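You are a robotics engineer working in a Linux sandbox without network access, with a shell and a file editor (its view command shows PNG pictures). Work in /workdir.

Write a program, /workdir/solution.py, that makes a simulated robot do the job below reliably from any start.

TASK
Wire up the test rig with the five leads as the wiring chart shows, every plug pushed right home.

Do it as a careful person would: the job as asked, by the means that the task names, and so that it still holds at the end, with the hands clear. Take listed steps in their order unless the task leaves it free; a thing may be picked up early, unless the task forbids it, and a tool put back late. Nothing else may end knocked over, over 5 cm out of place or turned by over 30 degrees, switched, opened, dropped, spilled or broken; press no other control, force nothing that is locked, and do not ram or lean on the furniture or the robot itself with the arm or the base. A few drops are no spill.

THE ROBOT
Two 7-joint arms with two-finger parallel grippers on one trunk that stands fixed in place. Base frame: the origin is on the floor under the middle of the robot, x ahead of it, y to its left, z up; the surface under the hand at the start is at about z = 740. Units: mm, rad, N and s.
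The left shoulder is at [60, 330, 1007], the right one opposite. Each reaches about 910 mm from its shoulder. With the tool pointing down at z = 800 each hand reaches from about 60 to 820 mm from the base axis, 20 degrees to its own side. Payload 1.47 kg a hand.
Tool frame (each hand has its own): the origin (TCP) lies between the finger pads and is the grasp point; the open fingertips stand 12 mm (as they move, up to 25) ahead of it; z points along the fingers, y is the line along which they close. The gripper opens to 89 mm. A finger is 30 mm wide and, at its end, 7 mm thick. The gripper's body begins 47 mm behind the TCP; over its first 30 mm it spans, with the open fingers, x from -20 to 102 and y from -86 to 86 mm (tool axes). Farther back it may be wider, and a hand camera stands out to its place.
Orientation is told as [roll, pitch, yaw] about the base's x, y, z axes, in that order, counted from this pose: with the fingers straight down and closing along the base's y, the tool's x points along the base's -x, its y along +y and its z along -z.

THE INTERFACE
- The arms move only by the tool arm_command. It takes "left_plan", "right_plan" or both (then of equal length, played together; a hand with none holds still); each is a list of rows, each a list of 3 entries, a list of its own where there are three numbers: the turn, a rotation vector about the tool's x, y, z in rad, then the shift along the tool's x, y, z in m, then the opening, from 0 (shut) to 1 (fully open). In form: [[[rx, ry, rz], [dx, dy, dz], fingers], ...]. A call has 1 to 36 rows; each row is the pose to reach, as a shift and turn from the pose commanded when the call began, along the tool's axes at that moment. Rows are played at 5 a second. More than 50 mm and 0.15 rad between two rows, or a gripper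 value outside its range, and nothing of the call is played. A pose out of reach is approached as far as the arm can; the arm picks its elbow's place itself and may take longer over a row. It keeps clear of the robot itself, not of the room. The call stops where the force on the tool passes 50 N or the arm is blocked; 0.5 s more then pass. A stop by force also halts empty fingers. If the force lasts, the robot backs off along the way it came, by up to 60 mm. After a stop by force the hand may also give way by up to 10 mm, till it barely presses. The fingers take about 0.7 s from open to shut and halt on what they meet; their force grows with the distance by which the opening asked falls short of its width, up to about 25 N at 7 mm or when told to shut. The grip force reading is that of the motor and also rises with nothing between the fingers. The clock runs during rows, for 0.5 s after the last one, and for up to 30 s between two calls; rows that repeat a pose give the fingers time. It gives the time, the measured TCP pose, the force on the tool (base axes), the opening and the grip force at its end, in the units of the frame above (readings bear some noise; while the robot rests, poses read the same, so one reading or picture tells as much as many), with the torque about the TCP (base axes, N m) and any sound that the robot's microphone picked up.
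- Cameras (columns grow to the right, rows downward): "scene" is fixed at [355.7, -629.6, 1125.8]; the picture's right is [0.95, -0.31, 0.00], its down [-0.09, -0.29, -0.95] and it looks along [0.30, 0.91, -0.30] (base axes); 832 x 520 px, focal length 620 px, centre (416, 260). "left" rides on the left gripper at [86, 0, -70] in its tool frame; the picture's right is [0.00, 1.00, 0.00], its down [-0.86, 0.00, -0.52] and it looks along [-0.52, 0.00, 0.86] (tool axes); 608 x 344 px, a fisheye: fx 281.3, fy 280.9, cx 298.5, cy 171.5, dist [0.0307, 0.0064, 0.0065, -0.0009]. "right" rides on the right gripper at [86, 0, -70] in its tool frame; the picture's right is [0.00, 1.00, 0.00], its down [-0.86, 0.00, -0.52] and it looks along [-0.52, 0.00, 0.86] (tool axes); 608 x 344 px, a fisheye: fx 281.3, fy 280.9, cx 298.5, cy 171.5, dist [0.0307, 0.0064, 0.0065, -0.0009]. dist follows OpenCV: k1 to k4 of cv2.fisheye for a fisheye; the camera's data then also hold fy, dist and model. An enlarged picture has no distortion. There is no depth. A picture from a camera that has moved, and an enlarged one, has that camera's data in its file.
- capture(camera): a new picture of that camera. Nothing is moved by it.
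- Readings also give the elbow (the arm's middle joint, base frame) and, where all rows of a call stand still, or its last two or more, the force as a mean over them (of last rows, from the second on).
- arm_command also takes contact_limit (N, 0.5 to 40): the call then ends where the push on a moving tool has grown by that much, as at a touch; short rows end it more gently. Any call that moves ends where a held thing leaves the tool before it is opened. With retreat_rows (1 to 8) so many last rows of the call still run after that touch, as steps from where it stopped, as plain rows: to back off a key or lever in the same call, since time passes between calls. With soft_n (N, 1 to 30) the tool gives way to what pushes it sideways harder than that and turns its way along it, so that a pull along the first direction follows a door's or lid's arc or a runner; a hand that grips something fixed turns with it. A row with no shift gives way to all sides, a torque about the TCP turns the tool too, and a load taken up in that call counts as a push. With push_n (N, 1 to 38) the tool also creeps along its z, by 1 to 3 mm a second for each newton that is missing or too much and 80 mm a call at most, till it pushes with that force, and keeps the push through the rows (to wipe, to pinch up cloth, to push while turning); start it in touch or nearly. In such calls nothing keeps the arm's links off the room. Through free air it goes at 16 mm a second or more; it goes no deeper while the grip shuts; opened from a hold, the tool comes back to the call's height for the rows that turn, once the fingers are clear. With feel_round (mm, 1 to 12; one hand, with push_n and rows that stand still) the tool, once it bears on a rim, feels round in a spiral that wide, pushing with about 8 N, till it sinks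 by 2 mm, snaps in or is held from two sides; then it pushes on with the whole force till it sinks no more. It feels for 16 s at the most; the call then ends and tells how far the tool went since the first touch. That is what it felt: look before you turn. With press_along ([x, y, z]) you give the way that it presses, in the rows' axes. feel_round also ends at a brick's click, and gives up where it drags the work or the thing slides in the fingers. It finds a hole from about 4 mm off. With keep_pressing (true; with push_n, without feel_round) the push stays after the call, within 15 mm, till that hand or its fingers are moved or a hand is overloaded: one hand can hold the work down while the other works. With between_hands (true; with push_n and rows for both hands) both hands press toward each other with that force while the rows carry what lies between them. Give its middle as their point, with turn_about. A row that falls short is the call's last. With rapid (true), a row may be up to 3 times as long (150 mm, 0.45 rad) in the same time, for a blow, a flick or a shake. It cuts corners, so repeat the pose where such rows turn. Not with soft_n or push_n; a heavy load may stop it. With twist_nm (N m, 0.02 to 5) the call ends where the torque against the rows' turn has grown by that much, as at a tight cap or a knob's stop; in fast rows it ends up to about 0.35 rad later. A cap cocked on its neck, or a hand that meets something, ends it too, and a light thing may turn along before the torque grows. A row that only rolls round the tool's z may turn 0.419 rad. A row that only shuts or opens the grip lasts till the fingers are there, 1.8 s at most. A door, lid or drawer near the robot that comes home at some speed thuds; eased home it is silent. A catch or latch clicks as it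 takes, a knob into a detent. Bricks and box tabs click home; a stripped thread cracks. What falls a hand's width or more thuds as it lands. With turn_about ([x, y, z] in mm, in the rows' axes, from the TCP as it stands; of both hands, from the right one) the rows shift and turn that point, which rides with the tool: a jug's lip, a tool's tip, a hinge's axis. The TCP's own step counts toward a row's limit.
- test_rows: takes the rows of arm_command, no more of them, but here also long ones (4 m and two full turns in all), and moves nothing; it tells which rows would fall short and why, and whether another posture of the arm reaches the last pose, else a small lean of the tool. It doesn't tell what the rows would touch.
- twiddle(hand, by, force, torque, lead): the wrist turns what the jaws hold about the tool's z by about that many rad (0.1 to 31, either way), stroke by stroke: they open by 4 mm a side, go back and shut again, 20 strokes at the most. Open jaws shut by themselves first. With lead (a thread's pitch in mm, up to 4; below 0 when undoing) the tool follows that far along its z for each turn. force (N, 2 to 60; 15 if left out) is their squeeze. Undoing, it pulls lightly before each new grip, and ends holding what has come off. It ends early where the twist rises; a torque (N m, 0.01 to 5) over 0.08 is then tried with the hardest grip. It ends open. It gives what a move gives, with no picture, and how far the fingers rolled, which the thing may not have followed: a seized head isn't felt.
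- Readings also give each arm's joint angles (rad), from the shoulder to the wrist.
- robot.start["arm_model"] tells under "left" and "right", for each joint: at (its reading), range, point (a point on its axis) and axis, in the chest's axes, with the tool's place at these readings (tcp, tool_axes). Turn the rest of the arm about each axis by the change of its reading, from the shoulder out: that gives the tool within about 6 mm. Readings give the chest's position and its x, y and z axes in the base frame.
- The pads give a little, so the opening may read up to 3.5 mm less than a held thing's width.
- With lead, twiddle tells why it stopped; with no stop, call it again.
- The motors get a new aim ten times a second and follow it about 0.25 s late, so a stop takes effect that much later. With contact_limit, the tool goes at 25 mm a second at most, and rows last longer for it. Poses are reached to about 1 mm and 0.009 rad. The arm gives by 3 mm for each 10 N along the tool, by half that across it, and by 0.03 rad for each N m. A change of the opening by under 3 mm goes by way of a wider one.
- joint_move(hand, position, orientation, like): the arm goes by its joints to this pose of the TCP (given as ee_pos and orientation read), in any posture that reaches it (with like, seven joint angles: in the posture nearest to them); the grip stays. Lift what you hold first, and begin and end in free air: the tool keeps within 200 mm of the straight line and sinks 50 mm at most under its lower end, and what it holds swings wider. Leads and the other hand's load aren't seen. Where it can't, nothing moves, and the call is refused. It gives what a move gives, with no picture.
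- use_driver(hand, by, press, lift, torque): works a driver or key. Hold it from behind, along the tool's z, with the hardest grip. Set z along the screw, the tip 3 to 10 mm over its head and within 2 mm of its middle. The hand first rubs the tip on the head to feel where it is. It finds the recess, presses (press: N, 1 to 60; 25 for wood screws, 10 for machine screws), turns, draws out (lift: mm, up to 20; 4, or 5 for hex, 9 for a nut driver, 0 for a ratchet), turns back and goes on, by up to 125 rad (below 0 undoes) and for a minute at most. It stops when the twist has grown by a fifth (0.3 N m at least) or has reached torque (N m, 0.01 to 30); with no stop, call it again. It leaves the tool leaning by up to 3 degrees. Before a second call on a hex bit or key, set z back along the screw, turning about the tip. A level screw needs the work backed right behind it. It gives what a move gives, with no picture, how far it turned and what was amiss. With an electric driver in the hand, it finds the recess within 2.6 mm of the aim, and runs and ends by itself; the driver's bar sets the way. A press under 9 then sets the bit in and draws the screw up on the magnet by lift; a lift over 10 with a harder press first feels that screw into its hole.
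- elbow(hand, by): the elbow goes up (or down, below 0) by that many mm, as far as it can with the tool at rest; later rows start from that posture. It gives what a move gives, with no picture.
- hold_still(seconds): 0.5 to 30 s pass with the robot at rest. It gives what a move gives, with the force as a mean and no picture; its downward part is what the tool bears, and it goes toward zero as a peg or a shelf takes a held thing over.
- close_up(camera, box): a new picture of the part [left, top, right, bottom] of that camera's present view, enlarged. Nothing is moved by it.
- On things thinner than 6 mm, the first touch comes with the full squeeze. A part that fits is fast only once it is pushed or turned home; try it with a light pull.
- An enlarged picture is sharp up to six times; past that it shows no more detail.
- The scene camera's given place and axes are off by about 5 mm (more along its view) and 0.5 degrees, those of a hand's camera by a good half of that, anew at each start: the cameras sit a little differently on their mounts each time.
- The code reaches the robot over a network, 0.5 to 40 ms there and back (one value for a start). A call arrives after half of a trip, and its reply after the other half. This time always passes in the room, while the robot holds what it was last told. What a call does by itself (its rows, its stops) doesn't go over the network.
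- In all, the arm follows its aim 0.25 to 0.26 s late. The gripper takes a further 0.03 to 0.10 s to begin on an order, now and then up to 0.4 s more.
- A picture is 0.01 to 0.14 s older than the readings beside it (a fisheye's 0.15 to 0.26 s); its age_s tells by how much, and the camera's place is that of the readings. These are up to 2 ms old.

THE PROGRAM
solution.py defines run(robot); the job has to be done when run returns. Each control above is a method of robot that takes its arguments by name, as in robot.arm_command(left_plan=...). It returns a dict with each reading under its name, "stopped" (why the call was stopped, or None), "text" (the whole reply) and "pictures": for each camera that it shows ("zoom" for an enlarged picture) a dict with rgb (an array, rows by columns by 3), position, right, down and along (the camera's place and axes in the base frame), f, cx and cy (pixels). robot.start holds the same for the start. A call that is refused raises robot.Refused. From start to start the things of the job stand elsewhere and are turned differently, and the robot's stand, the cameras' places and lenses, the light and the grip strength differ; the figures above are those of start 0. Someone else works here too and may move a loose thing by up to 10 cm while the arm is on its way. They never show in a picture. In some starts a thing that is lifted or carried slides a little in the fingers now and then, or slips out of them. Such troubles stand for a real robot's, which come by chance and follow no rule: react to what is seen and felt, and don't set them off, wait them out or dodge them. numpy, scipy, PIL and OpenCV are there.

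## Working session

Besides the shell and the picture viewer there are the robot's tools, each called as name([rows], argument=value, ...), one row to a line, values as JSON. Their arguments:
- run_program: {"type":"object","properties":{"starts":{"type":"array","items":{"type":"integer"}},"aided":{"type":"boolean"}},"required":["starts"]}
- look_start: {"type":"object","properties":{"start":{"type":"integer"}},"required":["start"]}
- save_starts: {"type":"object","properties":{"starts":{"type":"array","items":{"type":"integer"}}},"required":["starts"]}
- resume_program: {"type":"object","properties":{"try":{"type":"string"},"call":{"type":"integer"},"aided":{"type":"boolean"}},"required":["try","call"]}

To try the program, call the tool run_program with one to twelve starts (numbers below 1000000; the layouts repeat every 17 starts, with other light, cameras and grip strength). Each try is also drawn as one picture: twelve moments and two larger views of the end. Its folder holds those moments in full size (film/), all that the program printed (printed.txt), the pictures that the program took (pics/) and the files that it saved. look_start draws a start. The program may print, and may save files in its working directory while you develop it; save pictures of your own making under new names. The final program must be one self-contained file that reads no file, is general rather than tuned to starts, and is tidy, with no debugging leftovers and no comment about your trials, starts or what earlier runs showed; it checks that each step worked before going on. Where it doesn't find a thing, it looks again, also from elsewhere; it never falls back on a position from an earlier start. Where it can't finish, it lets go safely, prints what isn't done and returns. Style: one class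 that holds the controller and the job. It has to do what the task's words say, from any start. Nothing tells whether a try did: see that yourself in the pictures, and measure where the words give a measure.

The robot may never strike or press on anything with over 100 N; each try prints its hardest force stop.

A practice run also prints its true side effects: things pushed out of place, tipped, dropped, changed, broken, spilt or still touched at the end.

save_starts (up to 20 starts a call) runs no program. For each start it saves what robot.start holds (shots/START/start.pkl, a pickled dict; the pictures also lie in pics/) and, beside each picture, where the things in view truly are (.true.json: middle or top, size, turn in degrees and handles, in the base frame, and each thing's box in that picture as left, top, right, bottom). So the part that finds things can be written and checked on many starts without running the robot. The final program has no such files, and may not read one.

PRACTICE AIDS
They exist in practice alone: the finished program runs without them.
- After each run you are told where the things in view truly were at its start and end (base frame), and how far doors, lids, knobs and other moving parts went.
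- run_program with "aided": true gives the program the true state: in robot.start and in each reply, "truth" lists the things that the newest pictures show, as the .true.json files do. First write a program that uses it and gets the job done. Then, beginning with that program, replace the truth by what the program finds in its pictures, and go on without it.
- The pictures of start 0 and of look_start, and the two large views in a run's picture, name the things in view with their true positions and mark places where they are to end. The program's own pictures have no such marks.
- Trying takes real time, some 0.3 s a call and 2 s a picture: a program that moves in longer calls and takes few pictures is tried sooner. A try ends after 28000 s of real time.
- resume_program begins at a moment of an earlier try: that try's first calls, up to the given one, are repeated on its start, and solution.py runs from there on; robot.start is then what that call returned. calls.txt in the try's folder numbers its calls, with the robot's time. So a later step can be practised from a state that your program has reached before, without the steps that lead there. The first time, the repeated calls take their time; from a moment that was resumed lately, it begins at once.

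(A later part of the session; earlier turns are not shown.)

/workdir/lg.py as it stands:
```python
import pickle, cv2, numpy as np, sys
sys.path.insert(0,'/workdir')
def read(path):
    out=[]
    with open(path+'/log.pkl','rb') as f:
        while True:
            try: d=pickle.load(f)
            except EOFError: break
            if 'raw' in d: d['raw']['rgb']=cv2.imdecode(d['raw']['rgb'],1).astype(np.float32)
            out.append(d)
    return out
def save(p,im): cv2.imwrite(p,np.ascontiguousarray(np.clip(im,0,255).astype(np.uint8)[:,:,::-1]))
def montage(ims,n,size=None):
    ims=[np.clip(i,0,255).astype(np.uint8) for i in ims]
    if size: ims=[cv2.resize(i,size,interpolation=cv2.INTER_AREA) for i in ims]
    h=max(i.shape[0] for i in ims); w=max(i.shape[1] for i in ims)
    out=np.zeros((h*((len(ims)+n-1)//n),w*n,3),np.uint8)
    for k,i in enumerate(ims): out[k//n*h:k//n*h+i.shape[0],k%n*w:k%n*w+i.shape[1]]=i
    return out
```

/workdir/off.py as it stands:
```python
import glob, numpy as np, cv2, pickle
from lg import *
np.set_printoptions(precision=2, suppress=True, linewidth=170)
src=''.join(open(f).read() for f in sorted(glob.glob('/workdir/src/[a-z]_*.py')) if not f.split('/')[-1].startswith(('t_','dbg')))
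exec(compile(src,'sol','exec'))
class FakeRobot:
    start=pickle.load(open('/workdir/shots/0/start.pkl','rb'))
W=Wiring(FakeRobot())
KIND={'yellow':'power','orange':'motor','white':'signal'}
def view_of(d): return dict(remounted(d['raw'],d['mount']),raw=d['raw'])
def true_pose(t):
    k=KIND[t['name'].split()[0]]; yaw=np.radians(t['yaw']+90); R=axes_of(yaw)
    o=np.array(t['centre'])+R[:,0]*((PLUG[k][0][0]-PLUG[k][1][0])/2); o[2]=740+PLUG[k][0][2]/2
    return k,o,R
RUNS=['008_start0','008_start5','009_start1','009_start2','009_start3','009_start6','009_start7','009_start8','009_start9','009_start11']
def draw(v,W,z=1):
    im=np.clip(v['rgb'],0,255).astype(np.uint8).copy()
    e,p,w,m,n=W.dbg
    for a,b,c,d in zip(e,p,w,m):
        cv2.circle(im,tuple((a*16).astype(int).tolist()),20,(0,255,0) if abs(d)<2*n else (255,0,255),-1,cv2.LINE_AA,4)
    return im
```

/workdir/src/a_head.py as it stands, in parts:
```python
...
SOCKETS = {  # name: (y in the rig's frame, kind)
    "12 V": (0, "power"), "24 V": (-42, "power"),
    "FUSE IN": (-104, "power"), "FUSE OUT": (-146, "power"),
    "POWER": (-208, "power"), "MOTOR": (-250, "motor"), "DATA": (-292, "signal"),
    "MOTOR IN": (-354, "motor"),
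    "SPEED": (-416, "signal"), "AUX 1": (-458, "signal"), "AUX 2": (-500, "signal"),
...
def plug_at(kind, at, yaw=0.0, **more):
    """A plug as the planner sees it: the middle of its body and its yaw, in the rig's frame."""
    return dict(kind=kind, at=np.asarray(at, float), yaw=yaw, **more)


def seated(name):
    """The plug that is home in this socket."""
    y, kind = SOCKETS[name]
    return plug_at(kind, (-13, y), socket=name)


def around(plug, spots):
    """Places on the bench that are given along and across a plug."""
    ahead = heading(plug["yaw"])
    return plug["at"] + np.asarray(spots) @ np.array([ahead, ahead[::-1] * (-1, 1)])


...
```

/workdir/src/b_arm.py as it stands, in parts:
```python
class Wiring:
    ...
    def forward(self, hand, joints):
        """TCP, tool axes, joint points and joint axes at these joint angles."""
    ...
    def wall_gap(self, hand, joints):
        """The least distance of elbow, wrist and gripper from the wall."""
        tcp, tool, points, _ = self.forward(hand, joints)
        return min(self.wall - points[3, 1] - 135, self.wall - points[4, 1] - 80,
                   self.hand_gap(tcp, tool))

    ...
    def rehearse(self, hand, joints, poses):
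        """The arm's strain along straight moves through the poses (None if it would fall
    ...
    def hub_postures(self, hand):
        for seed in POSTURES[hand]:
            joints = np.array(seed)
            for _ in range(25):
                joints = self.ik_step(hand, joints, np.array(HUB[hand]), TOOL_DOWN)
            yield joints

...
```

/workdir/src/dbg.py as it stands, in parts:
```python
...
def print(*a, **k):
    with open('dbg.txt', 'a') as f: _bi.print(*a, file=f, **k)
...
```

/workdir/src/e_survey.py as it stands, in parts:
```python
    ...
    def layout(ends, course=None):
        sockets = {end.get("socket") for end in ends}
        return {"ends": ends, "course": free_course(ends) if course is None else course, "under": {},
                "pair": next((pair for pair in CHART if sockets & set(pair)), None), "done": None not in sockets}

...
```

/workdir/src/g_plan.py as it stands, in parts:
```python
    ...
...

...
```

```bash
                    cost = cost + 2 * (gap(halfway) < 5) + 3 * fixed * (not wiring) * (
                        gap(plug["at"] + part * (goal["at"] - plug["at"])) < 20)
                else:
                    start = np.array([LANDING_X - 55, goal["at"][1] + (2 * side - 1) * (sweep + 20)])
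                    base += 1 + 0.002 * sweep
                cost = cost + 4 * ramp(gap(start + part[3:] * (other["at"] - start)), 10, 22)
            own[index], added[index] = base, np.where(owners == lead["owner"], 0, cost)
        return own, added

    @staticmethod
    def first_move(layouts, moves, own, added, count):
        """Beam search for the cheapest order of moves that wires the most. Gives its first move."""
        owner, source, result = np.array([(move["lead"]["owner"], move["source"], move["result"]) for move in moves]).T
        unfinished = np.array([not layout["done"] for layout in layouts])
        states, totals, firsts = np.arange(count)[None], np.zeros(1), None
        best = (np.inf, None)
        for step in range(count + 3):
            rows, chosen = np.nonzero((states[:, owner] == source) & np.isfinite(own))
            states = states[rows]
            totals = totals[rows] + (own[chosen] + added[chosen[:, None], states].sum(axis=1)) * (1 + 0.02 * step)
            firsts = chosen if firsts is None else firsts[rows]
            states[np.arange(len(rows)), owner[chosen]] = result[chosen]
            left = unfinished[states].sum(axis=1)
            order = np.argsort(totals)[:np.isfinite(totals).sum()]
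            keep = []
            for level in np.unique(left[order]):
                group = order[left[order] == level][:4000]
                group = group[np.sort(np.unique(states[group] @ 1024 ** np.arange(count), return_index=True)[1])]
                keep.extend(group[:600])
                if level < unfinished[:count].sum():
                    best = min(best, (totals[group[0]] + 100 * level, firsts[group[0]]))
            states, totals, firsts = states[keep], totals[keep], firsts[keep]
        print('  plan', round(float(best[0]), 1), end='')  #DBG
        return best[1]

    def path(self, move):
        """The poses through which a move takes its plug, as (plug, height, pitch)."""
        side, goal, sweep = move["side"], move["goal"], move["sweep"]
        plug, other = move["lead"]["ends"][side], move["lead"]["ends"][1 - side]
        kind, toward = plug["kind"], 2 * side - 1
        end = plug_at(kind, (LANDING_X, goal["at"][1])) if "socket" in goal else goal
        if sweep is None:
            height = CARRY if "socket" in goal else SKIM
            return [(plug, height, 0), (end, height, 0)]
        start = plug_at(kind, (LANDING_X, plug["at"][1])) if "socket" in plug else plug
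        top = plug_at(kind, np.clip(other["at"] + (60, -25 * toward), (-130, -590), (-45, -20)))
        drop = plug_at(kind, (end["at"][0] + 15, end["at"][1] + toward * sweep))
        return [(start, SKIM - 2, 0), (top, TOUCHDOWN, HOIST_TILT), (top, HOISTED, HOIST_TILT),
                (drop, HOISTED, HOIST_TILT), (drop, TOUCHDOWN, HOIST_TILT), (end, CARRY, 0)]

    def route(self, hand, move):
        """The tool's poses during a move."""
        return (self.approach(hand, move["lead"]["ends"][move["side"]])
                + [self.tool_over(hand, *stop) for stop in self.path(move)] + self.approach(hand, move["goal"])[::-1])

    def able_hand(self, plug, route):
        """The hand that gets through the poses that `route` gives for it with the least strain."""
        for hand in HANDS if plug["at"][1] > -480 else HANDS[::-1]:
            if self.best_posture(hand, route(hand)) is not None:
                return hand
        return None

    def next_move(self, leads):
        """The first move of the best plan that an arm can begin, with that hand; or None."""
        layouts, moves = self.options(leads)
        if not moves:
            return None
        own, added = self.costs(layouts, moves, len(leads))
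        own += self.chance.uniform(0, 0.7 * max(self.setbacks - 4, 0), len(own))
        for _ in range(25):
            index = self.first_move(layouts, moves, own, added, len(leads))
            if index is None:
                break
            move = moves[index]
            plug = move["lead"]["ends"][move["side"]]
            hand = self.able_hand(plug, lambda hand: self.route(hand, move))
            if hand:
                return dict(move, hand=hand)
            own[index] = np.inf
            if not self.able_hand(plug, lambda hand: self.approach(hand, plug)):
                own[[other["lead"]["ends"][other["side"]] is plug for other in moves]] = np.inf
        return None

    # ---------------------------------------------------------------- the job

    def make_move(self, move, leads):
        """Take a plug and put it into a socket or on another place of the bench."""
        hand, goal, plug = move["hand"], move["goal"], move["lead"]["ends"][move["side"]]
        touched = np.r_[move["lead"]["course"][:, 1], move["after"]["course"][:, 1]]
        self.pictures = {y: picture for y, picture in self.pictures.items() if y in SURVEY_Y
                         and not move["lead"]["under"] and not touched.min() - 150 < y < touched.max() + 150}
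        self.prepare(hand, self.route(hand, move))
        try:
            self.pick(hand, plug)
        except RuntimeError:
            self.misses.append(plug["at"])
            self.checked.discard(plug.get("socket"))
            raise
        try:
            for stop in self.path(move):
                self.carry_over(hand, *stop, pace=22, rest=4 * (stop[1] == HOISTED), eased=stop[1] >= TOUCHDOWN)
                self.wired.discard(plug.get("socket"))
            if "socket" not in goal:
                self.set_down(hand, goal)
                return
            self.insert(hand, goal["socket"])
        except RuntimeError:
            self.checked.clear()
            if self.holds(hand, plug["kind"]):
                self.put_back(move, leads)
            raise
        self.check_socket(goal["socket"], hand)
        if move["after"]["done"]:
            self.setbacks = 0

    def put_back(self, move, leads):
        """Set the held plug down on the clearest place near the hand."""
        hand, kind = move["hand"], move["goal"]["kind"]
        x, y, z = self.to_rig(self.rig[hand], self.held_pose(hand)[0])
        gap = self.gauge([lead for index, lead in enumerate(leads) if index != move["source"]]
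                         + [self.layout([move["after"]["ends"][1 - move["side"]]] * 2)])
        spots = [plug_at(kind, (ahead, np.clip(y + aside, -590, 0)))
                 for ahead in (-55, -75, -95) for aside in range(-40, 41, 10)]
        spot = max(spots, key=lambda spot: min(gap(self.footprint(spot)).min(), 20) - 0.05 * abs(spot["at"][1] - y))
        if x > LANDING_X + 10:
            self.move(hand, self.aim[hand][0] - 25 * axes_of(self.rig[hand][3])[:, 0], pace=8)
        for height in (max(z, CARRY), SKIM):
            self.carry_over(hand, spot, height, pace=20)
        self.set_down(hand, spot)

    def step(self):
        """Do the next thing that the job needs. False if there is nothing that can be done."""
        doubtful = [name for name in USED if name in self.wired - self.checked]
        if doubtful:
            self.check_socket(doubtful[0])
            return True
        self.survey(SURVEY_Y)
        leads = self.find_leads()
        if len(leads) < len(CHART) or any("hidden" in end for lead in leads if lead["pair"] for end in lead["ends"]):
            self.survey(SECOND_Y, 250, 0.0)
            leads = self.find_leads()
        print('t', self.state['t'], ' '.join(l['ends'][0]['kind'][0] + ''.join('(W)' if 'socket' in e else '(%d,%d,%d%s)' % (*e['at'], np.degrees(e['yaw']), '?' * ('hidden' in e)) for e in l['ends']) + ''.join('<%s%.1f' % (leads[u]['ends'][0]['kind'][0], w) for u, w in l['under'].items() if w) for l in leads if not l['done']))  #DBG
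        move = self.next_move(leads)
        if move is None:
            if self.pictures.keys() >= set(SECOND_Y):
                return False
            self.survey(SECOND_Y, 250, 0.0)
            return True
        print(' MOVE', move['hand'], move['goal']['kind'], move['lead']['ends'][move['side']]['at'].round(), '->', move['goal'].get('socket', move['goal']['at'].round()), move['sweep'], 'expect', move['after']['ends'][1 - move['side']]['at'].round())  #DBG
        self.setbacks += 1
        self.make_move(move, leads)
        return True

    def recover(self):
        """Let go, and bring an arm that is not parked back into a known posture."""
        self.pictures.clear()
        for hand in HANDS:
            self.let_go(hand)

    def wire_up(self):
        self.find_rig()
        if not self.calibrate("right", self.rig["left"]):
            raise RuntimeError("the right camera did not find the sockets")
        inspected = False
        for _ in range(120):
            if (self.wired & self.checked).issuperset(USED):
                if inspected:
                    break
                inspected = True
                self.checked.clear()
            try:
                if not self.step():
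                    break
            except RuntimeError as trouble:
                print("Trying again:", trouble)
                self.recover()
            if self.state['t'] > 1500: break  #DBG
        for hand in HANDS:
            self.park(hand)
EOF
sed -i 's/^import itertools/import functools\nimport itertools/' src/a_head.py
cat > t9.py <<'EOF'
from off import *
import sys, time, builtins
print=builtins.print
def setup(run,k=0):
    log=[d for d in read('runs/'+run) if 'survey' in d['tag']][k:k+3]; W.pictures={}; W.wired=set(); W.rig['left']=W.rig['right']=log[0]['rig']; W.wall=log[0]['rig'][1]+92
    for d in log:
        y=W.to_rig(d['rig'],d['raw']['tcp'])[1]; y=min(SURVEY_Y,key=lambda s:abs(s-y)); v=view_of(d)
        W.pictures[y]=dict(maps=W.colour_maps(v,d['rig'],3),plugs=W.find_plugs(v,d['rig'],y))
    return W.find_leads()
def show(leads): return ' '.join(l['ends'][0]['kind'][0] + ''.join('(W)' if 'socket' in e else '(%d,%d,%d%s)' % (*e['at'], np.degrees(e['yaw']), '?' * ('hidden' in e)) for e in l['ends']) + ''.join('<%s%.1f' % (leads[u]['ends'][0]['kind'][0], w) for u, w in l['under'].items() if w) for l in leads if not l['done'])
if __name__=='__main__':
  for run in sys.argv[1:]:
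    leads=setup(run); print(run,show(leads))
    for _ in range(9):
        t0=time.time(); m=W.next_move(leads)
        if m is None: break
        print(' MOVE', m['hand'], m['goal']['kind'], m['lead']['ends'][m['side']]['at'].round(), '->', m['goal'].get('socket', m['goal']['at'].round()), m['sweep'], 'expect', m['after']['ends'][1 - m['side']]['at'].round(), round(time.time()-t0,1))
        i=m['source']
        if 'socket' in m['goal']: leads[i]=W.layout([seated(n) for n in m['after']['pair']]); W.wired|=set(m['after']['pair'])
        else: leads[i]=m['after']
        for l in leads: l['under'].pop(i,None)
EOF
sed -i "s/if not f.split('\/')\[-1\].startswith('t_')/if not f.split('\/')[-1].startswith(('t_','dbg'))/" off.py; time python t9.py 015_start0 015_start3 015_start5 015_start6 015_start8 2>&1 | sed 's/  */ /g'
```

```text
015_start0 p(-112,-390,25)(-85,-448,25) p(-67,-10,5)(-60,-74,6) s(-57,-272,-31)(-90,-326,-31) s(-65,-555,16)(-47,-616,16) m(-59,-112,-2)(-62,-176,-1)
 plan 3.8 MOVE left signal [ -57. -272.] -> DATA 0.0 expect [ -53. -348.] 2.6
 plan 2.8 MOVE right signal [ -66. -555.] -> AUX 2 0.0 expect [ -53. -556.] 1.7
 plan 1.7 MOVE left motor [ -62. -176.] -> MOTOR IN None expect [ -48. -232.] 1.0
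 plan 1.2 MOVE left power [ -85. -448.] -> POWER 0.0 expect [ -53. -152.] 1.0
 plan 0.2 MOVE left power [-68. -11.] -> 12 V None expect [-49. -87.] 0.4
015_start3 p(-116,-395,18)(-95,-455,18) s(-151,-466,16)(-134,-528,16)<p1.0 s(-44,-260,-24)(-71,-319,-24) p(-115,17,-10)(-127,-45,-10) m(-64,-144,-20)(-86,-204,-20)
 plan 4.6 MOVE left signal [ -45. -261.] -> DATA 0.0 expect [ -53. -348.] 2.5
 plan 3.5 MOVE left motor [ -87. -204.] -> MOTOR IN None expect [ -51. -232.] 1.1
 plan 3.0 MOVE left power [-127. -45.] -> POWER None expect [-85. -86.] 0.8
 plan 2.0 plan 2.1 plan 3.7 plan 4.2 plan 9.7 MOVE left power [ -96. -456.] -> [ -63. -590.] 0.0 expect [ -83. -534.] 1.8
 plan 2.0 plan 2.0 plan 2.1 plan 2.1 plan 3.7 plan 4.2 plan 4.2 plan 6.9 MOVE right power [ -63. -590.] -> [ -65. -670.] None expect [ -82. -548.] 3.9
 plan 2.0 plan 2.1 plan 4.2 plan 6.0 MOVE right power [ -82. -548.] -> [ -65. -588.] None expect [ -70. -670.] 1.8
 plan 2.0 plan 2.1 plan 4.2 plan 6.0 MOVE right power [ -65. -588.] -> [ -65. -548.] None expect [ -73. -670.] 1.8
 plan 2.0 plan 2.1 plan 4.2 plan 6.0 MOVE right power [ -65. -548.] -> [ -65. -588.] None expect [ -75. -672.] 1.6
 plan 2.0 plan 2.1 plan 4.2 plan 6.0 MOVE right power [ -65. -588.] -> [ -65. -548.] None expect [ -77. -670.] 1.7
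015_start5 s(-128,-255,6)(-121,-319,6) p(-150,-95,4)(-145,-158,4) s(-130,-403,-26)(-158,-460,-26)<p1.0 p(-44,-354,-13)(-59,-416,-13) m(-64,-121,-2)(-66,-185,-1)<p1.0
 plan 9.9 MOVE left power [ -45. -355.] -> 12 V 0.0 expect [-53. -56.] 2.1
 plan 8.7 MOVE left signal [-159. -460.] -> RADIO OUT None expect [ -94. -440.] 1.3
 plan 7.6 MOVE left signal [-122. -320.] -> SPEED None expect [ -93. -294.] 0.8
 plan 6.6 MOVE left motor [ -66. -185.] -> MOTOR IN None expect [ -51. -232.] 0.5
 plan 1.0 MOVE left power [-146. -159.] -> POWER 0.0 expect [ -53. -152.] 0.4
015_start6 s(-87,-477,11)(-74,-540,11) p(-124,-368,11)(-111,-430,11) s(-43,-136,2)(-41,-198,1)<m1.0 p(-120,-8,24)(-95,-62,29)<m0.5 m(-97,-121,-14)(-129,-184,-19)<p0.5
 plan 11.9 MOVE left motor [ -98. -122.] -> MOTOR 0.0 expect [ -53. -306.] 3.0
 plan 5.3 MOVE left power [-112. -431.] -> [-190. -431.] None expect [-172. -368.] 2.4
 plan 3.0 MOVE left signal [ -44. -136.] -> DATA 110.0 expect [ -86. -406.] 2.5
 plan 1.5 MOVE left power [-190. -431.] -> POWER 0.0 expect [ -53. -152.] 1.4
 plan 0.5 MOVE left power [-120. -8.] -> 12 V None expect [-72. -83.] 0.8
 plan 0.2 MOVE right signal [ -75. -541.] -> RADIO OUT None expect [ -66. -459.] 0.5
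015_start8 p(-119,-358,-30)(-151,-413,-30) s(-122,-514,-33)(-158,-568,-33) s(-50,-192,-17)(-69,-253,-17) p(-43,42,-28)(-74,-13,-28) m(-119,-109,-11)(-132,-171,-11)
 plan 5.7 MOVE left signal [ -70. -253.] -> SPEED None expect [ -42. -294.] 1.9
 plan 4.1 plan 4.5 plan 5.7 MOVE left motor [-119. -109.] -> [ -63. -140.] 0.0 expect [ -83. -196.] 4.2
 plan 2.6 MOVE left motor [ -83. -196.] -> MOTOR IN None expect [ -50. -232.] 1.9
 plan 2.1 MOVE left power [-74. -14.] -> POWER None expect [-38. -86.] 1.4
 plan 1.4 MOVE left power [-151. -413.] -> FUSE IN 0.0 expect [-53. -48.] 0.8
 plan 0.4 MOVE right signal [-158. -568.] -> RADIO OUT None expect [ -89. -488.] 0.4
real	1m37.505s
user	1m33.745s
sys	0m3.860s
```

```bash
cd /workdir; cat > t10.py <<'EOF'
from off import *
import builtins; print=builtins.print
def why(hand,joints,poses):
    joints=np.array(joints,float); worst=0
    for k,(position,axes) in enumerate(poses):
        s,joints=W.rehearse(hand,joints,[(position,axes)])
        if s is None:
            gap=W.wall_gap(hand,joints); el=W.forward(hand,joints)[2][3]
            return f"X{k}:"+('wall' if gap<4 else 'elbow' if el[2]<960 else 'reach')+f"(j7 {joints[6]:.1f})"
        worst=max(worst,s)
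    return f"{worst:.1f}"
def test(rig,src,side,name,sweep,hand='left'):
    W.rig['left']=W.rig['right']=np.array([*rig,740,0.]); W.wall=rig[1]+92
    k=SOCKETS[name][1]; a=plug_at(k,src[:2],np.radians(src[2])); b=plug_at(k,around(a,(0,64*(2*side-1))),a['yaw'])
    lead=W.layout([a,b][::1-2*side]); m=dict(lead=lead,side=side,goal=seated(name),sweep=sweep)
    print(rig,src,name,sweep,[why(hand,j,W.route(hand,m)) for j in W.hub_postures(hand)])
if __name__=='__main__':
  for rig in ((700,461),(650,461),(550,411),(700,411)):
    test(rig,(-96,-456,18),1,'FUSE IN',0); test(rig,(-116,-395,18),0,'12 V',0); test(rig,(-96,-456,-25),1,'POWER',0); test(rig,(-116,-395,25),0,'FUSE OUT',0)
    test(rig,(-119,-109,-12),0,'MOTOR',0); test(rig,(-119,-109,20),0,'DATA',110); test(rig,(-74,-13,-28),1,'FUSE IN',0)
EOF
python t10.py
```

```text
(700, 461) (-96, -456, 18) FUSE IN 0 ['X0:reach(j7 3.1)', 'X0:reach(j7 3.1)', 'X8:wall(j7 -2.9)']
(700, 461) (-116, -395, 18) 12 V 0 ['X0:reach(j7 3.1)', 'X0:reach(j7 3.1)', 'X6:wall(j7 -3.1)']
(700, 461) (-96, -456, -25) POWER 0 ['X5:reach(j7 3.1)', 'X5:reach(j7 3.1)', '0.8']
(700, 461) (-116, -395, 25) FUSE OUT 0 ['X0:elbow(j7 3.1)', 'X0:elbow(j7 3.1)', '0.8']
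(700, 461) (-119, -109, -12) MOTOR 0 ['0.7', '0.1', 'X0:wall(j7 -3.1)']
(700, 461) (-119, -109, 20) DATA 110 ['0.8', '0.8', '0.8']
(700, 461) (-74, -13, -28) FUSE IN 0 ['0.0', '0.0', 'X0:wall(j7 -3.1)']
(650, 461) (-96, -456, 18) FUSE IN 0 ['X0:elbow(j7 3.1)', 'X0:elbow(j7 3.1)', 'X6:reach(j7 -3.0)']
(650, 461) (-116, -395, 18) 12 V 0 ['X0:elbow(j7 3.1)', 'X0:elbow(j7 3.1)', 'X6:wall(j7 -3.1)']
(650, 461) (-96, -456, -25) POWER 0 ['0.8', '0.8', '0.8']
(650, 461) (-116, -395, 25) FUSE OUT 0 ['X0:elbow(j7 3.1)', 'X0:elbow(j7 3.1)', 'X6:reach(j7 -3.1)']
(650, 461) (-119, -109, -12) MOTOR 0 ['0.8', '0.0', 'X0:wall(j7 -3.1)']
(650, 461) (-119, -109, 20) DATA 110 ['0.8', '0.6', '0.8']
(650, 461) (-74, -13, -28) FUSE IN 0 ['0.0', '0.0', 'X0:wall(j7 -3.1)']
(550, 411) (-96, -456, 18) FUSE IN 0 ['X0:elbow(j7 3.1)', 'X0:elbow(j7 3.1)', 'X8:reach(j7 -3.1)']
(550, 411) (-116, -395, 18) 12 V 0 ['X0:elbow(j7 3.1)', 'X0:elbow(j7 3.1)', 'X6:wall(j7 -3.1)']
(550, 411) (-96, -456, -25) POWER 0 ['X4:elbow(j7 3.1)', 'X4:reach(j7 3.1)', '0.5']
(550, 411) (-116, -395, 25) FUSE OUT 0 ['X0:elbow(j7 3.1)', 'X0:elbow(j7 3.1)', '0.7']
(550, 411) (-119, -109, -12) MOTOR 0 ['0.8', '0.1', 'X0:wall(j7 -3.1)']
(550, 411) (-119, -109, 20) DATA 110 ['0.8', '0.8', '0.3']
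(550, 411) (-74, -13, -28) FUSE IN 0 ['X1:wall(j7 2.5)', '0.0', 'X0:wall(j7 -3.1)']
(700, 411) (-96, -456, 18) FUSE IN 0 ['X0:reach(j7 3.1)', 'X0:reach(j7 3.1)', '0.8']
(700, 411) (-116, -395, 18) 12 V 0 ['X0:reach(j7 3.1)', 'X0:reach(j7 3.1)', 'X6:wall(j7 -3.1)']
(700, 411) (-96, -456, -25) POWER 0 ['X4:reach(j7 3.1)', 'X4:reach(j7 3.1)', '0.3']
(700, 411) (-116, -395, 25) FUSE OUT 0 ['X0:elbow(j7 3.1)', 'X0:elbow(j7 3.1)', '0.6']
(700, 411) (-119, -109, -12) MOTOR 0 ['0.8', '0.2', 'X0:wall(j7 -2.9)']
(700, 411) (-119, -109, 20) DATA 110 ['X6:reach(j7 3.1)', 'X6:reach(j7 3.1)', '0.5']
(700, 411) (-74, -13, -28) FUSE IN 0 ['0.0', '0.0', 'X0:wall(j7 -3.1)']
```

```bash
cd /workdir; ls; wc -l src/*; cat mk.sh; cat src/a_head.py src/b_arm.py
```

```text
b1.py
b2.py
b3.py
b4.py
ba0.py
ba1.py
base.py
dev.py
iktest.py
lg.py
mk.sh
mo.py
mont.py
off.py
old
pics
runs
sh.sh
shots
solution.py
src
start0
t1.py
t10.py
t2.py
t3.py
t4.py
t5.py
t6.py
t7.py
t8.py
t9.py
tmp
  162 src/a_head.py
  223 src/b_arm.py
  159 src/c_rig.py
  107 src/d_plug.py
   30 src/dbg.py
  198 src/e_survey.py
  229 src/f_hand.py
  316 src/g_plan.py
   42 src/t_collect.py
   37 src/t_e1.py
   31 src/t_e2.py
   53 src/t_e3.py
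    8 src/t_run.py
 1595 total
#!/bin/bash
cd /workdir; cat src/[a-s]_*.py src/dbg.py src/$1.py > solution.py; python -c "import ast;ast.parse(open('solution.py').read())"
"""Wire up the test rig: five leads, ten plugs, each pushed home as the chart shows."""
import functools
import itertools

import cv2
import numpy as np
from scipy.ndimage import gaussian_filter1d
from scipy.optimize import least_squares
from scipy.spatial.distance import cdist
from scipy.spatial.transform import Rotation

# Lengths are mm and angles rad. The rig's frame has its origin on the bench under the 12 V
# socket, x into the sockets and y to the left.
BENCH_Z = 740.0
SOCKET_HEIGHT = 34.0
SOCKETS = {  # name: (y in the rig's frame, kind)
    "12 V": (0, "power"), "24 V": (-42, "power"),
    "FUSE IN": (-104, "power"), "FUSE OUT": (-146, "power"),
    "POWER": (-208, "power"), "MOTOR": (-250, "motor"), "DATA": (-292, "signal"),
    "MOTOR IN": (-354, "motor"),
    "SPEED": (-416, "signal"), "AUX 1": (-458, "signal"), "AUX 2": (-500, "signal"),
    "RADIO OUT": (-562, "signal"),
}
CHART = [("12 V", "FUSE IN"), ("FUSE OUT", "POWER"), ("MOTOR", "MOTOR IN"),
         ("DATA", "SPEED"), ("AUX 2", "RADIO OUT")]
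USED = [name for pair in CHART for name in pair]
RIM = {"power": (19.7, 16.1), "motor": (22.1, 12.5), "signal": (20.1, 12.5)}  # width, height
# Length, width and height of a plug's body and nose. A plug's frame has its origin where the two
# meet, and x along the nose.
PLUG = {"power": ((26.0, 17.0, 13.0), (13.0, 11.7, 8.1)),
        "motor": ((26.0, 20.0, 12.0), (9.0, 14.0, 4.5)),
        "signal": ((26.0, 16.0, 12.0), (9.0, 12.0, 4.5))}
ROUNDING = 1.2
CABLE_STEPS = 51  # a cable's length in steps of 5 mm
MAP_X, MAP_Y = (-360, 10), (-720, 100)  # the part of the bench that is mapped
SURVEY_Y = (-60, -275, -490)  # where the bench is looked at
SECOND_Y = (-5, -165, -385, -540)  # where it is looked at again if a plug is missing
WALL_Y = 92.0  # the wall beside the bench, in the rig's frame

# A lead is a springy U. It is either drawn over the bench by one plug, or hoisted clear and
# landed: the hanging plug touches down first, and stays the farther from the held one the more
# the hand sweeps sideways on its way down.
SKIM, CARRY, TOUCHDOWN, HOISTED = 30.0, 70.0, 245.0, 320.0  # heights of the held plug
HOIST_TILT = -0.3  # the hand leans forward up there, which keeps the rig within reach
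SWEEPS = (0.0, 55.0, 110.0)
LANDING_X = -48.0

HANDS = ("left", "right")
TOOL_DOWN = np.diag([-1.0, 1.0, -1.0])
CAMERA_MOUNT = np.array([86.0, 0.0, -70.0])
SHOULDER = {"left": (60.0, 330.0), "right": (60.0, -330.0)}
REACH = 728.0  # from the shoulder to a plug, seen from above
MAX_OPENING = 89.0
FINGER_REACH = 25.0  # of the nearly shut fingertips beyond the TCP
GRIP_BACK = 19.5  # from the front of a plug's body to the middle of the fingers
GRIP_LEAN = -0.04
TIP_GAP = 2.0  # between the fingertips and the bench
HUB = {"left": (450.0, 230.0, 1030.0), "right": (450.0, -150.0, 1030.0)}
PARK = {"left": (400.0, 300.0, 1080.0), "right": (400.0, -400.0, 1080.0)}
# Postures at the hub. The last joint has a gap in its range just where the hand faces the
# rig, so there are postures on either side of it.
POSTURES = {
    "left": [(1.3, 0.5, -1.5, 2.2, 0.6, 1.2, 2.9), (1.5, 1.1, -1.9, 2.2, 1.0, 1.6, 2.5),
             (0.25, -0.2, 0.0, 2.0, 0.0, 1.3, -2.9)],
    "right": [(0.4, -0.2, 0.0, 2.0, 0.0, 1.3, -2.7), (-1.0, 0.4, 1.5, 2.1, -0.4, 1.2, -2.4),
              (1.6, 0.8, -1.7, 2.1, 0.8, 1.4, 2.8)],
}
UP = np.array([0.0, 0.0, 1.0])


def turned(vector):
    """The rotation matrix of a rotation vector."""
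    return cv2.Rodrigues(np.asarray(vector, float))[0]


def turn_of(matrix):
    """The rotation vector of a rotation matrix."""
    return Rotation.from_matrix(matrix).as_rotvec()


def axes_of(yaw, pitch=0.0, roll=0.0):
    """Axes turned by roll, pitch and yaw about x, y and z, in that order."""
    return turned((0, 0, yaw)) @ turned((0, pitch, 0)) @ turned((roll, 0, 0))


def tool_axes(yaw, pitch=0.0, roll=0.0):
    return axes_of(yaw, pitch, roll) @ TOOL_DOWN


def yaw_of(axes):
    return np.arctan2(axes[1, 0], axes[0, 0])


def wrapped(angle):
    return (angle + np.pi) % (2 * np.pi) - np.pi


def heading(yaw):
    return np.stack([np.cos(yaw), np.sin(yaw)], axis=-1)


def ramp(values, full, none):
    """1 where the values are at `full` or beyond, falling to 0 at `none`."""
    return np.clip((values - none) / (full - none), 0, 1)


def plug_at(kind, at, yaw=0.0, **more):
    """A plug as the planner sees it: the middle of its body and its yaw, in the rig's frame."""
    return dict(kind=kind, at=np.asarray(at, float), yaw=yaw, **more)


def seated(name):
    """The plug that is home in this socket."""
    y, kind = SOCKETS[name]
    return plug_at(kind, (-13, y), socket=name)


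def around(plug, spots):
    """Places on the bench that are given along and across a plug."""
    ahead = heading(plug["yaw"])
    return plug["at"] + np.asarray(spots) @ np.array([ahead, ahead[::-1] * (-1, 1)])


def free_course(ends):
    """The course that a lead takes from its left to its right plug when nothing bears on it."""
    spread = np.linalg.norm(ends[0]["at"] - ends[1]["at"])
    back, bulge = 0.33 * spread - 188, 0.45 * max(104 - spread, 0)
    points = np.vstack([around(ends[0], [(-13, 0), (back, bulge)]), around(ends[1], [(back, -bulge), (-13, 0)])])
    part = np.linspace(0, 1, 40)[:, None]
    return ((1 - part) ** (3, 2, 1, 0) * part ** (0, 1, 2, 3) * (1, 3, 3, 1)) @ points


def evenly(course):
    """A course as points one millimetre apart."""
    lengths = np.r_[0, np.cumsum(np.linalg.norm(np.diff(course, axis=0), axis=1))]
    return np.transpose([np.interp(np.arange(lengths[-1]), lengths, part) for part in course.T])


def project(view, points):
    """Pixels of base-frame points in an enlarged (undistorted) picture."""
    local = (np.asarray(points, float) - view["position"]) @ view["axes"].T
    return view["centre"] + view["f"] * local[..., :2] / np.maximum(local[..., 2:], 1e-3)


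def sample(image, pixels):
    """Bilinear samples of an image at a 2-D array of pixels."""
    pixels = np.asarray(pixels, np.float32)
    return cv2.remap(image, pixels[..., 0], pixels[..., 1], cv2.INTER_LINEAR,
                     borderMode=cv2.BORDER_REPLICATE)


def inside(view, pixels, margin=0):
    size = np.array(view["rgb"].shape[1::-1]) - 1
    return ((pixels >= margin) & (pixels <= size - margin)).all(axis=-1)


def remounted(view, error):
    """The view with a shift (mm) and turn (rad) of the camera on its mount applied."""
    return dict(view, position=view["position"] + error[:3] @ view["axes"],
                axes=turned(error[3:]) @ view["axes"])


class Wiring:
    """The controller and the job."""

    def __init__(self, robot):
        self.robot = robot
        self.state = robot.start
        self.model = {hand: self.read_model(robot.start, hand) for hand in HANDS}
        self.aim = {hand: self.pose(hand) for hand in HANDS}
        self.opening = {hand: MAX_OPENING for hand in HANDS}
        self.mount = {hand: np.zeros(6) for hand in HANDS}
        self.rig = {}  # hand: x, y, z and yaw of the rig as that hand's camera sees it
        self.wall = 480.0  # a cautious value until the rig is found
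        self.grip = None  # the held plug's pose in the tool's frame
        self.pictures = {}  # survey pictures that are up to date
        self.wired = set()  # sockets with a plug in them
        self.checked = set()  # those of them that were seen to be home since the last pop
        self.misses = []  # places where taking a plug failed
        self.setbacks = 0  # moves since the last lead was finished
        self.chance = np.random.default_rng(0)

    # ---------------------------------------------------------------- arm model

    @staticmethod
    def read_model(start, hand):
        model = {key: np.array(value, float) for key, value in start["arm_model"][hand].items()}
        origin, axes = np.array(start["chest position"]), np.array(start["chest axes"])
        return {"at": model["at"], "range": model["range"],
                "point": origin + model["point"] @ axes, "tcp": origin + model["tcp"] @ axes,
                "axis": model["axis"] @ axes / np.linalg.norm(model["axis"], axis=1)[:, None],
                "tool": (model["tool_axes"] @ axes).T}

    def forward(self, hand, joints):
        """TCP, tool axes, joint points and joint axes at these joint angles."""
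        model = self.model[hand]
        turn, shift = np.eye(3), np.zeros(3)
        points, axes = np.zeros((7, 3)), np.zeros((7, 3))
        for i in range(7):
            point, axis = model["point"][i], model["axis"][i]
            points[i], axes[i] = turn @ point + shift, turn @ axis
            step = turned(axis * (joints[i] - model["at"][i]))
            shift = shift + turn @ (point - step @ point)
            turn = turn @ step
        return turn @ model["tcp"] + shift, turn @ model["tool"], points, axes

    def ik_step(self, hand, joints, position, axes):
        """One least-motion step toward a pose, the way the robot's own controller takes it."""
        low, high = self.model[hand]["range"].T
        tcp, tool, points, joint_axes = self.forward(hand, joints)
        jacobian = np.vstack([np.cross(joint_axes, tcp - points).T / 1000, joint_axes.T])
        error = np.r_[(position - tcp) / 1000, turn_of(axes @ tool.T)]
        free, fixed = np.ones(7), np.zeros(7)
        for _ in range(2):
            part = jacobian * free
            step = fixed + part.T @ np.linalg.solve(part @ part.T + 2e-6 * np.eye(6),
                                                    error - jacobian @ fixed)
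            over = (joints + step < low) | (joints + step > high)
            if not over.any():
                break
            fixed = np.where(over, np.clip(joints + step, low, high) - joints, 0)
            free = np.where(over, 0.0, 1.0)
        step *= min(1.0, 0.3 / max(np.abs(step).max(), 1e-9))
        return np.clip(joints + step, low, high)

    def wall_gap(self, hand, joints):
        """The least distance of elbow, wrist and gripper from the wall."""
        tcp, tool, points, _ = self.forward(hand, joints)
        return min(self.wall - points[3, 1] - 135, self.wall - points[4, 1] - 80,
                   self.hand_gap(tcp, tool))

    def hand_gap(self, tcp, tool):
        """The distance of the half-shut gripper and its camera from the wall."""
        outline = np.array([(x, side * y, z) for side in (-1, 1) for x, y, z in
                            ((15, 70, -70), (-15, 70, -70), (35, 52, -120), (-35, 52, -120),
                             (104, 18, -65), (-64, 20, -110), (0, 50, -250))])
        return self.wall - (tcp + outline @ tool.T)[:, 1].max()

    def rehearse(self, hand, joints, poses):
        """The arm's strain along straight moves through the poses (None if it would fall
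        short or come near the wall) and its joint angles at the end."""
        joints = np.array(joints, float)
        strain = 0.0
        for position, axes in poses:
            start, start_axes, _, _ = self.forward(hand, joints)
            turn = turn_of(axes @ start_axes.T)
            count = int(1 + max(np.linalg.norm(position - start) / 20, np.linalg.norm(turn) / 0.08))
            for part in np.r_[np.arange(1, count + 1) / count, 1, 1]:
                joints = self.ik_step(hand, joints, start + part * (position - start),
                                      turned(part * turn) @ start_axes)
                gap = self.wall_gap(hand, joints)
                elbow = self.forward(hand, joints)[2][3]
                if gap < 4 or elbow[2] < 960:
                    return None, joints
                strain = max(strain, 1 - gap / 30, (1090 - elbow[2]) / 100,
                             (abs(joints[6]) - 2.9) / 0.2, (1.0 - joints[3]) / 0.3)
            tcp, tool, _, _ = self.forward(hand, joints)
            if np.linalg.norm(tcp - position) > 1 or np.linalg.norm(turn_of(axes @ tool.T)) > 0.01:
                return None, joints
        return strain, joints

    def hub_postures(self, hand):
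        for seed in POSTURES[hand]:
            joints = np.array(seed)
            for _ in range(25):
                joints = self.ik_step(hand, joints, np.array(HUB[hand]), TOOL_DOWN)
            yield joints

    def best_posture(self, hand, poses):
        """(strain, posture at the hub) from which the poses are best reached, or None."""
        found = [(self.rehearse(hand, joints, poses)[0], joints) for joints in self.hub_postures(hand)]
        return min((item for item in found if item[0] is not None), key=lambda item: item[0],
                   default=None)

    # ---------------------------------------------------------------- motion

    def pose(self, hand):
        roll, pitch, yaw = self.state[hand + "_orientation"]
        return np.array(self.state[hand + "_ee_pos"], float), tool_axes(yaw, pitch, roll)

    def joints(self, hand):
        return np.array(self.state[hand + "_joint angles"], float)

    def force(self, hand):
        return np.array(self.state[hand + "_force"], float)

    def move(self, hand, position=None, axes=None, opening=None, pace=35.0, rest=1, eased=False, **options):
        """A straight move, `pace` mm a row, then `rest` still rows. True unless it was stopped."""
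        start, start_axes = self.aim[hand]
        position = start if position is None else np.asarray(position, float)
        axes = start_axes if axes is None else axes
        if opening is not None:
            self.opening[hand] = min(opening, MAX_OPENING)
        shift, turn = start_axes.T @ (position - start), turn_of(start_axes.T @ axes)
        count = int(max(np.ceil(np.linalg.norm(shift) / pace), np.ceil(np.linalg.norm(turn) / 0.12), 1))
        if eased:
            count = int(1.5 * count) + 3
        if count + rest > 36:
            middle = (start + position) / 2, start_axes @ turned(turn / 2)
            return (self.move(hand, *middle, pace=pace, rest=0, eased=eased, **options)
                    and self.move(hand, position, axes, pace=pace, rest=rest, eased=eased, **options))
        parts = np.r_[np.arange(1, count + 1) / count, np.ones(rest)]
        rows = [[(part * turn).tolist(), (part * shift / 1000).tolist(), self.opening[hand] / MAX_OPENING]
                for part in (parts ** 2 * (3 - 2 * parts) if eased else parts)]
        self.state = self.robot.arm_command(**{hand + "_plan": rows}, **options)
        if "pop" in self.state["text"].partition("heard")[2]:
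            self.checked.clear()
        stopped = bool(self.state["stopped"])
        self.aim[hand] = self.pose(hand) if stopped else (position, axes)
        return not stopped

    def travel(self, hand, position, axes=None, **options):
        """A move through free air that has to arrive."""
        if not self.move(hand, position, axes, **options):
            raise RuntimeError(f"the {hand} arm was stopped: {self.state['stopped']}")
        if np.linalg.norm(self.pose(hand)[0] - self.aim[hand][0]) > 6:
            self.aim[hand] = self.pose(hand)
            print('   short', position, self.pose(hand)[0], self.joints('left'), self.joints('right'), self.state['text'][-200:])  #DBG
            raise RuntimeError(f"the {hand} arm fell short")

    def rise(self, hand, height):
        position = self.aim[hand][0]
        if position[2] < height - 1:
            self.travel(hand, np.r_[position[:2], height], rest=0)

    def take_posture(self, hand, joints):
        """Change the arm's posture at the hub, far from the wall and the rig."""
        self.rise(hand, 900)
        hub = np.array(HUB[hand])
        if self.rehearse(hand, self.joints(hand), [(hub, self.aim[hand][1])])[0] is not None:
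            self.travel(hand, hub)
        self.state = self.robot.joint_move(hand=hand, position=hub.tolist(), orientation=[0.0, 0.0, 0.0],
                                           like=joints.tolist())
        self.aim[hand] = self.pose(hand) if self.state["stopped"] else (hub, TOOL_DOWN)
        if self.state["stopped"]:
            raise RuntimeError(f"the {hand} arm was stopped: {self.state['stopped']}")

    def make_room(self, hand):
        """Lift this hand clear of the bench and park the other one."""
        other = HANDS[hand == "left"]
        if np.linalg.norm(self.aim[other][0] - PARK[other]) > 20:
            self.park(other)
        self.rise(hand, 870)

    def within_easy_reach(self, hand, poses):
        strain = self.rehearse(hand, self.joints(hand), poses)[0]
        return strain is not None and strain < 0.4

    def prepare(self, hand, poses):
        """Bring the arm into a posture from which it can pass through the poses."""
        self.make_room(hand)
        if self.within_easy_reach(hand, poses):
            return
        strain = self.rehearse(hand, self.joints(hand), poses)[0]
        best = self.best_posture(hand, poses)
        if best is None and strain is None:
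            raise RuntimeError(f"the {hand} arm cannot get there")
        if strain is None or (best is not None and best[0] < strain - 0.2):
            self.take_posture(hand, best[1])

    def park(self, hand):
        self.rise(hand, 900)
        goal = [(np.array(PARK[hand]), TOOL_DOWN)]
        if self.rehearse(hand, self.joints(hand), goal)[0] is None:
            self.take_posture(hand, self.best_posture(hand, goal)[1])
        self.travel(hand, *goal[0], rest=0)

    # ---------------------------------------------------------------- cameras

    def look(self, hand, box):
        """An enlarged picture of the hand's camera, taken at rest, with its mount error applied."""
        picture = self.robot.close_up(camera=hand, box=[int(edge) for edge in box])["pictures"]["zoom"]
        tcp, tool = self.pose(hand)
        raw = {"rgb": picture["rgb"].astype(np.float32), "f": picture["f"],
               "centre": np.array([picture["cx"], picture["cy"]]),
               "position": tcp + tool @ CAMERA_MOUNT,
               "axes": np.array([picture["right"], picture["down"], picture["along"]]),
               "tcp": tcp, "tool": tool, "opening": self.state[hand + "_opening"]}
        return dict(remounted(raw, self.mount[hand]), raw=raw)

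    def look_from(self, hand, position, axes, box, opening=None):
        self.prepare(hand, [(position, axes)])
        self.travel(hand, position, axes, opening=opening, rest=6)
        return self.look(hand, box)
```

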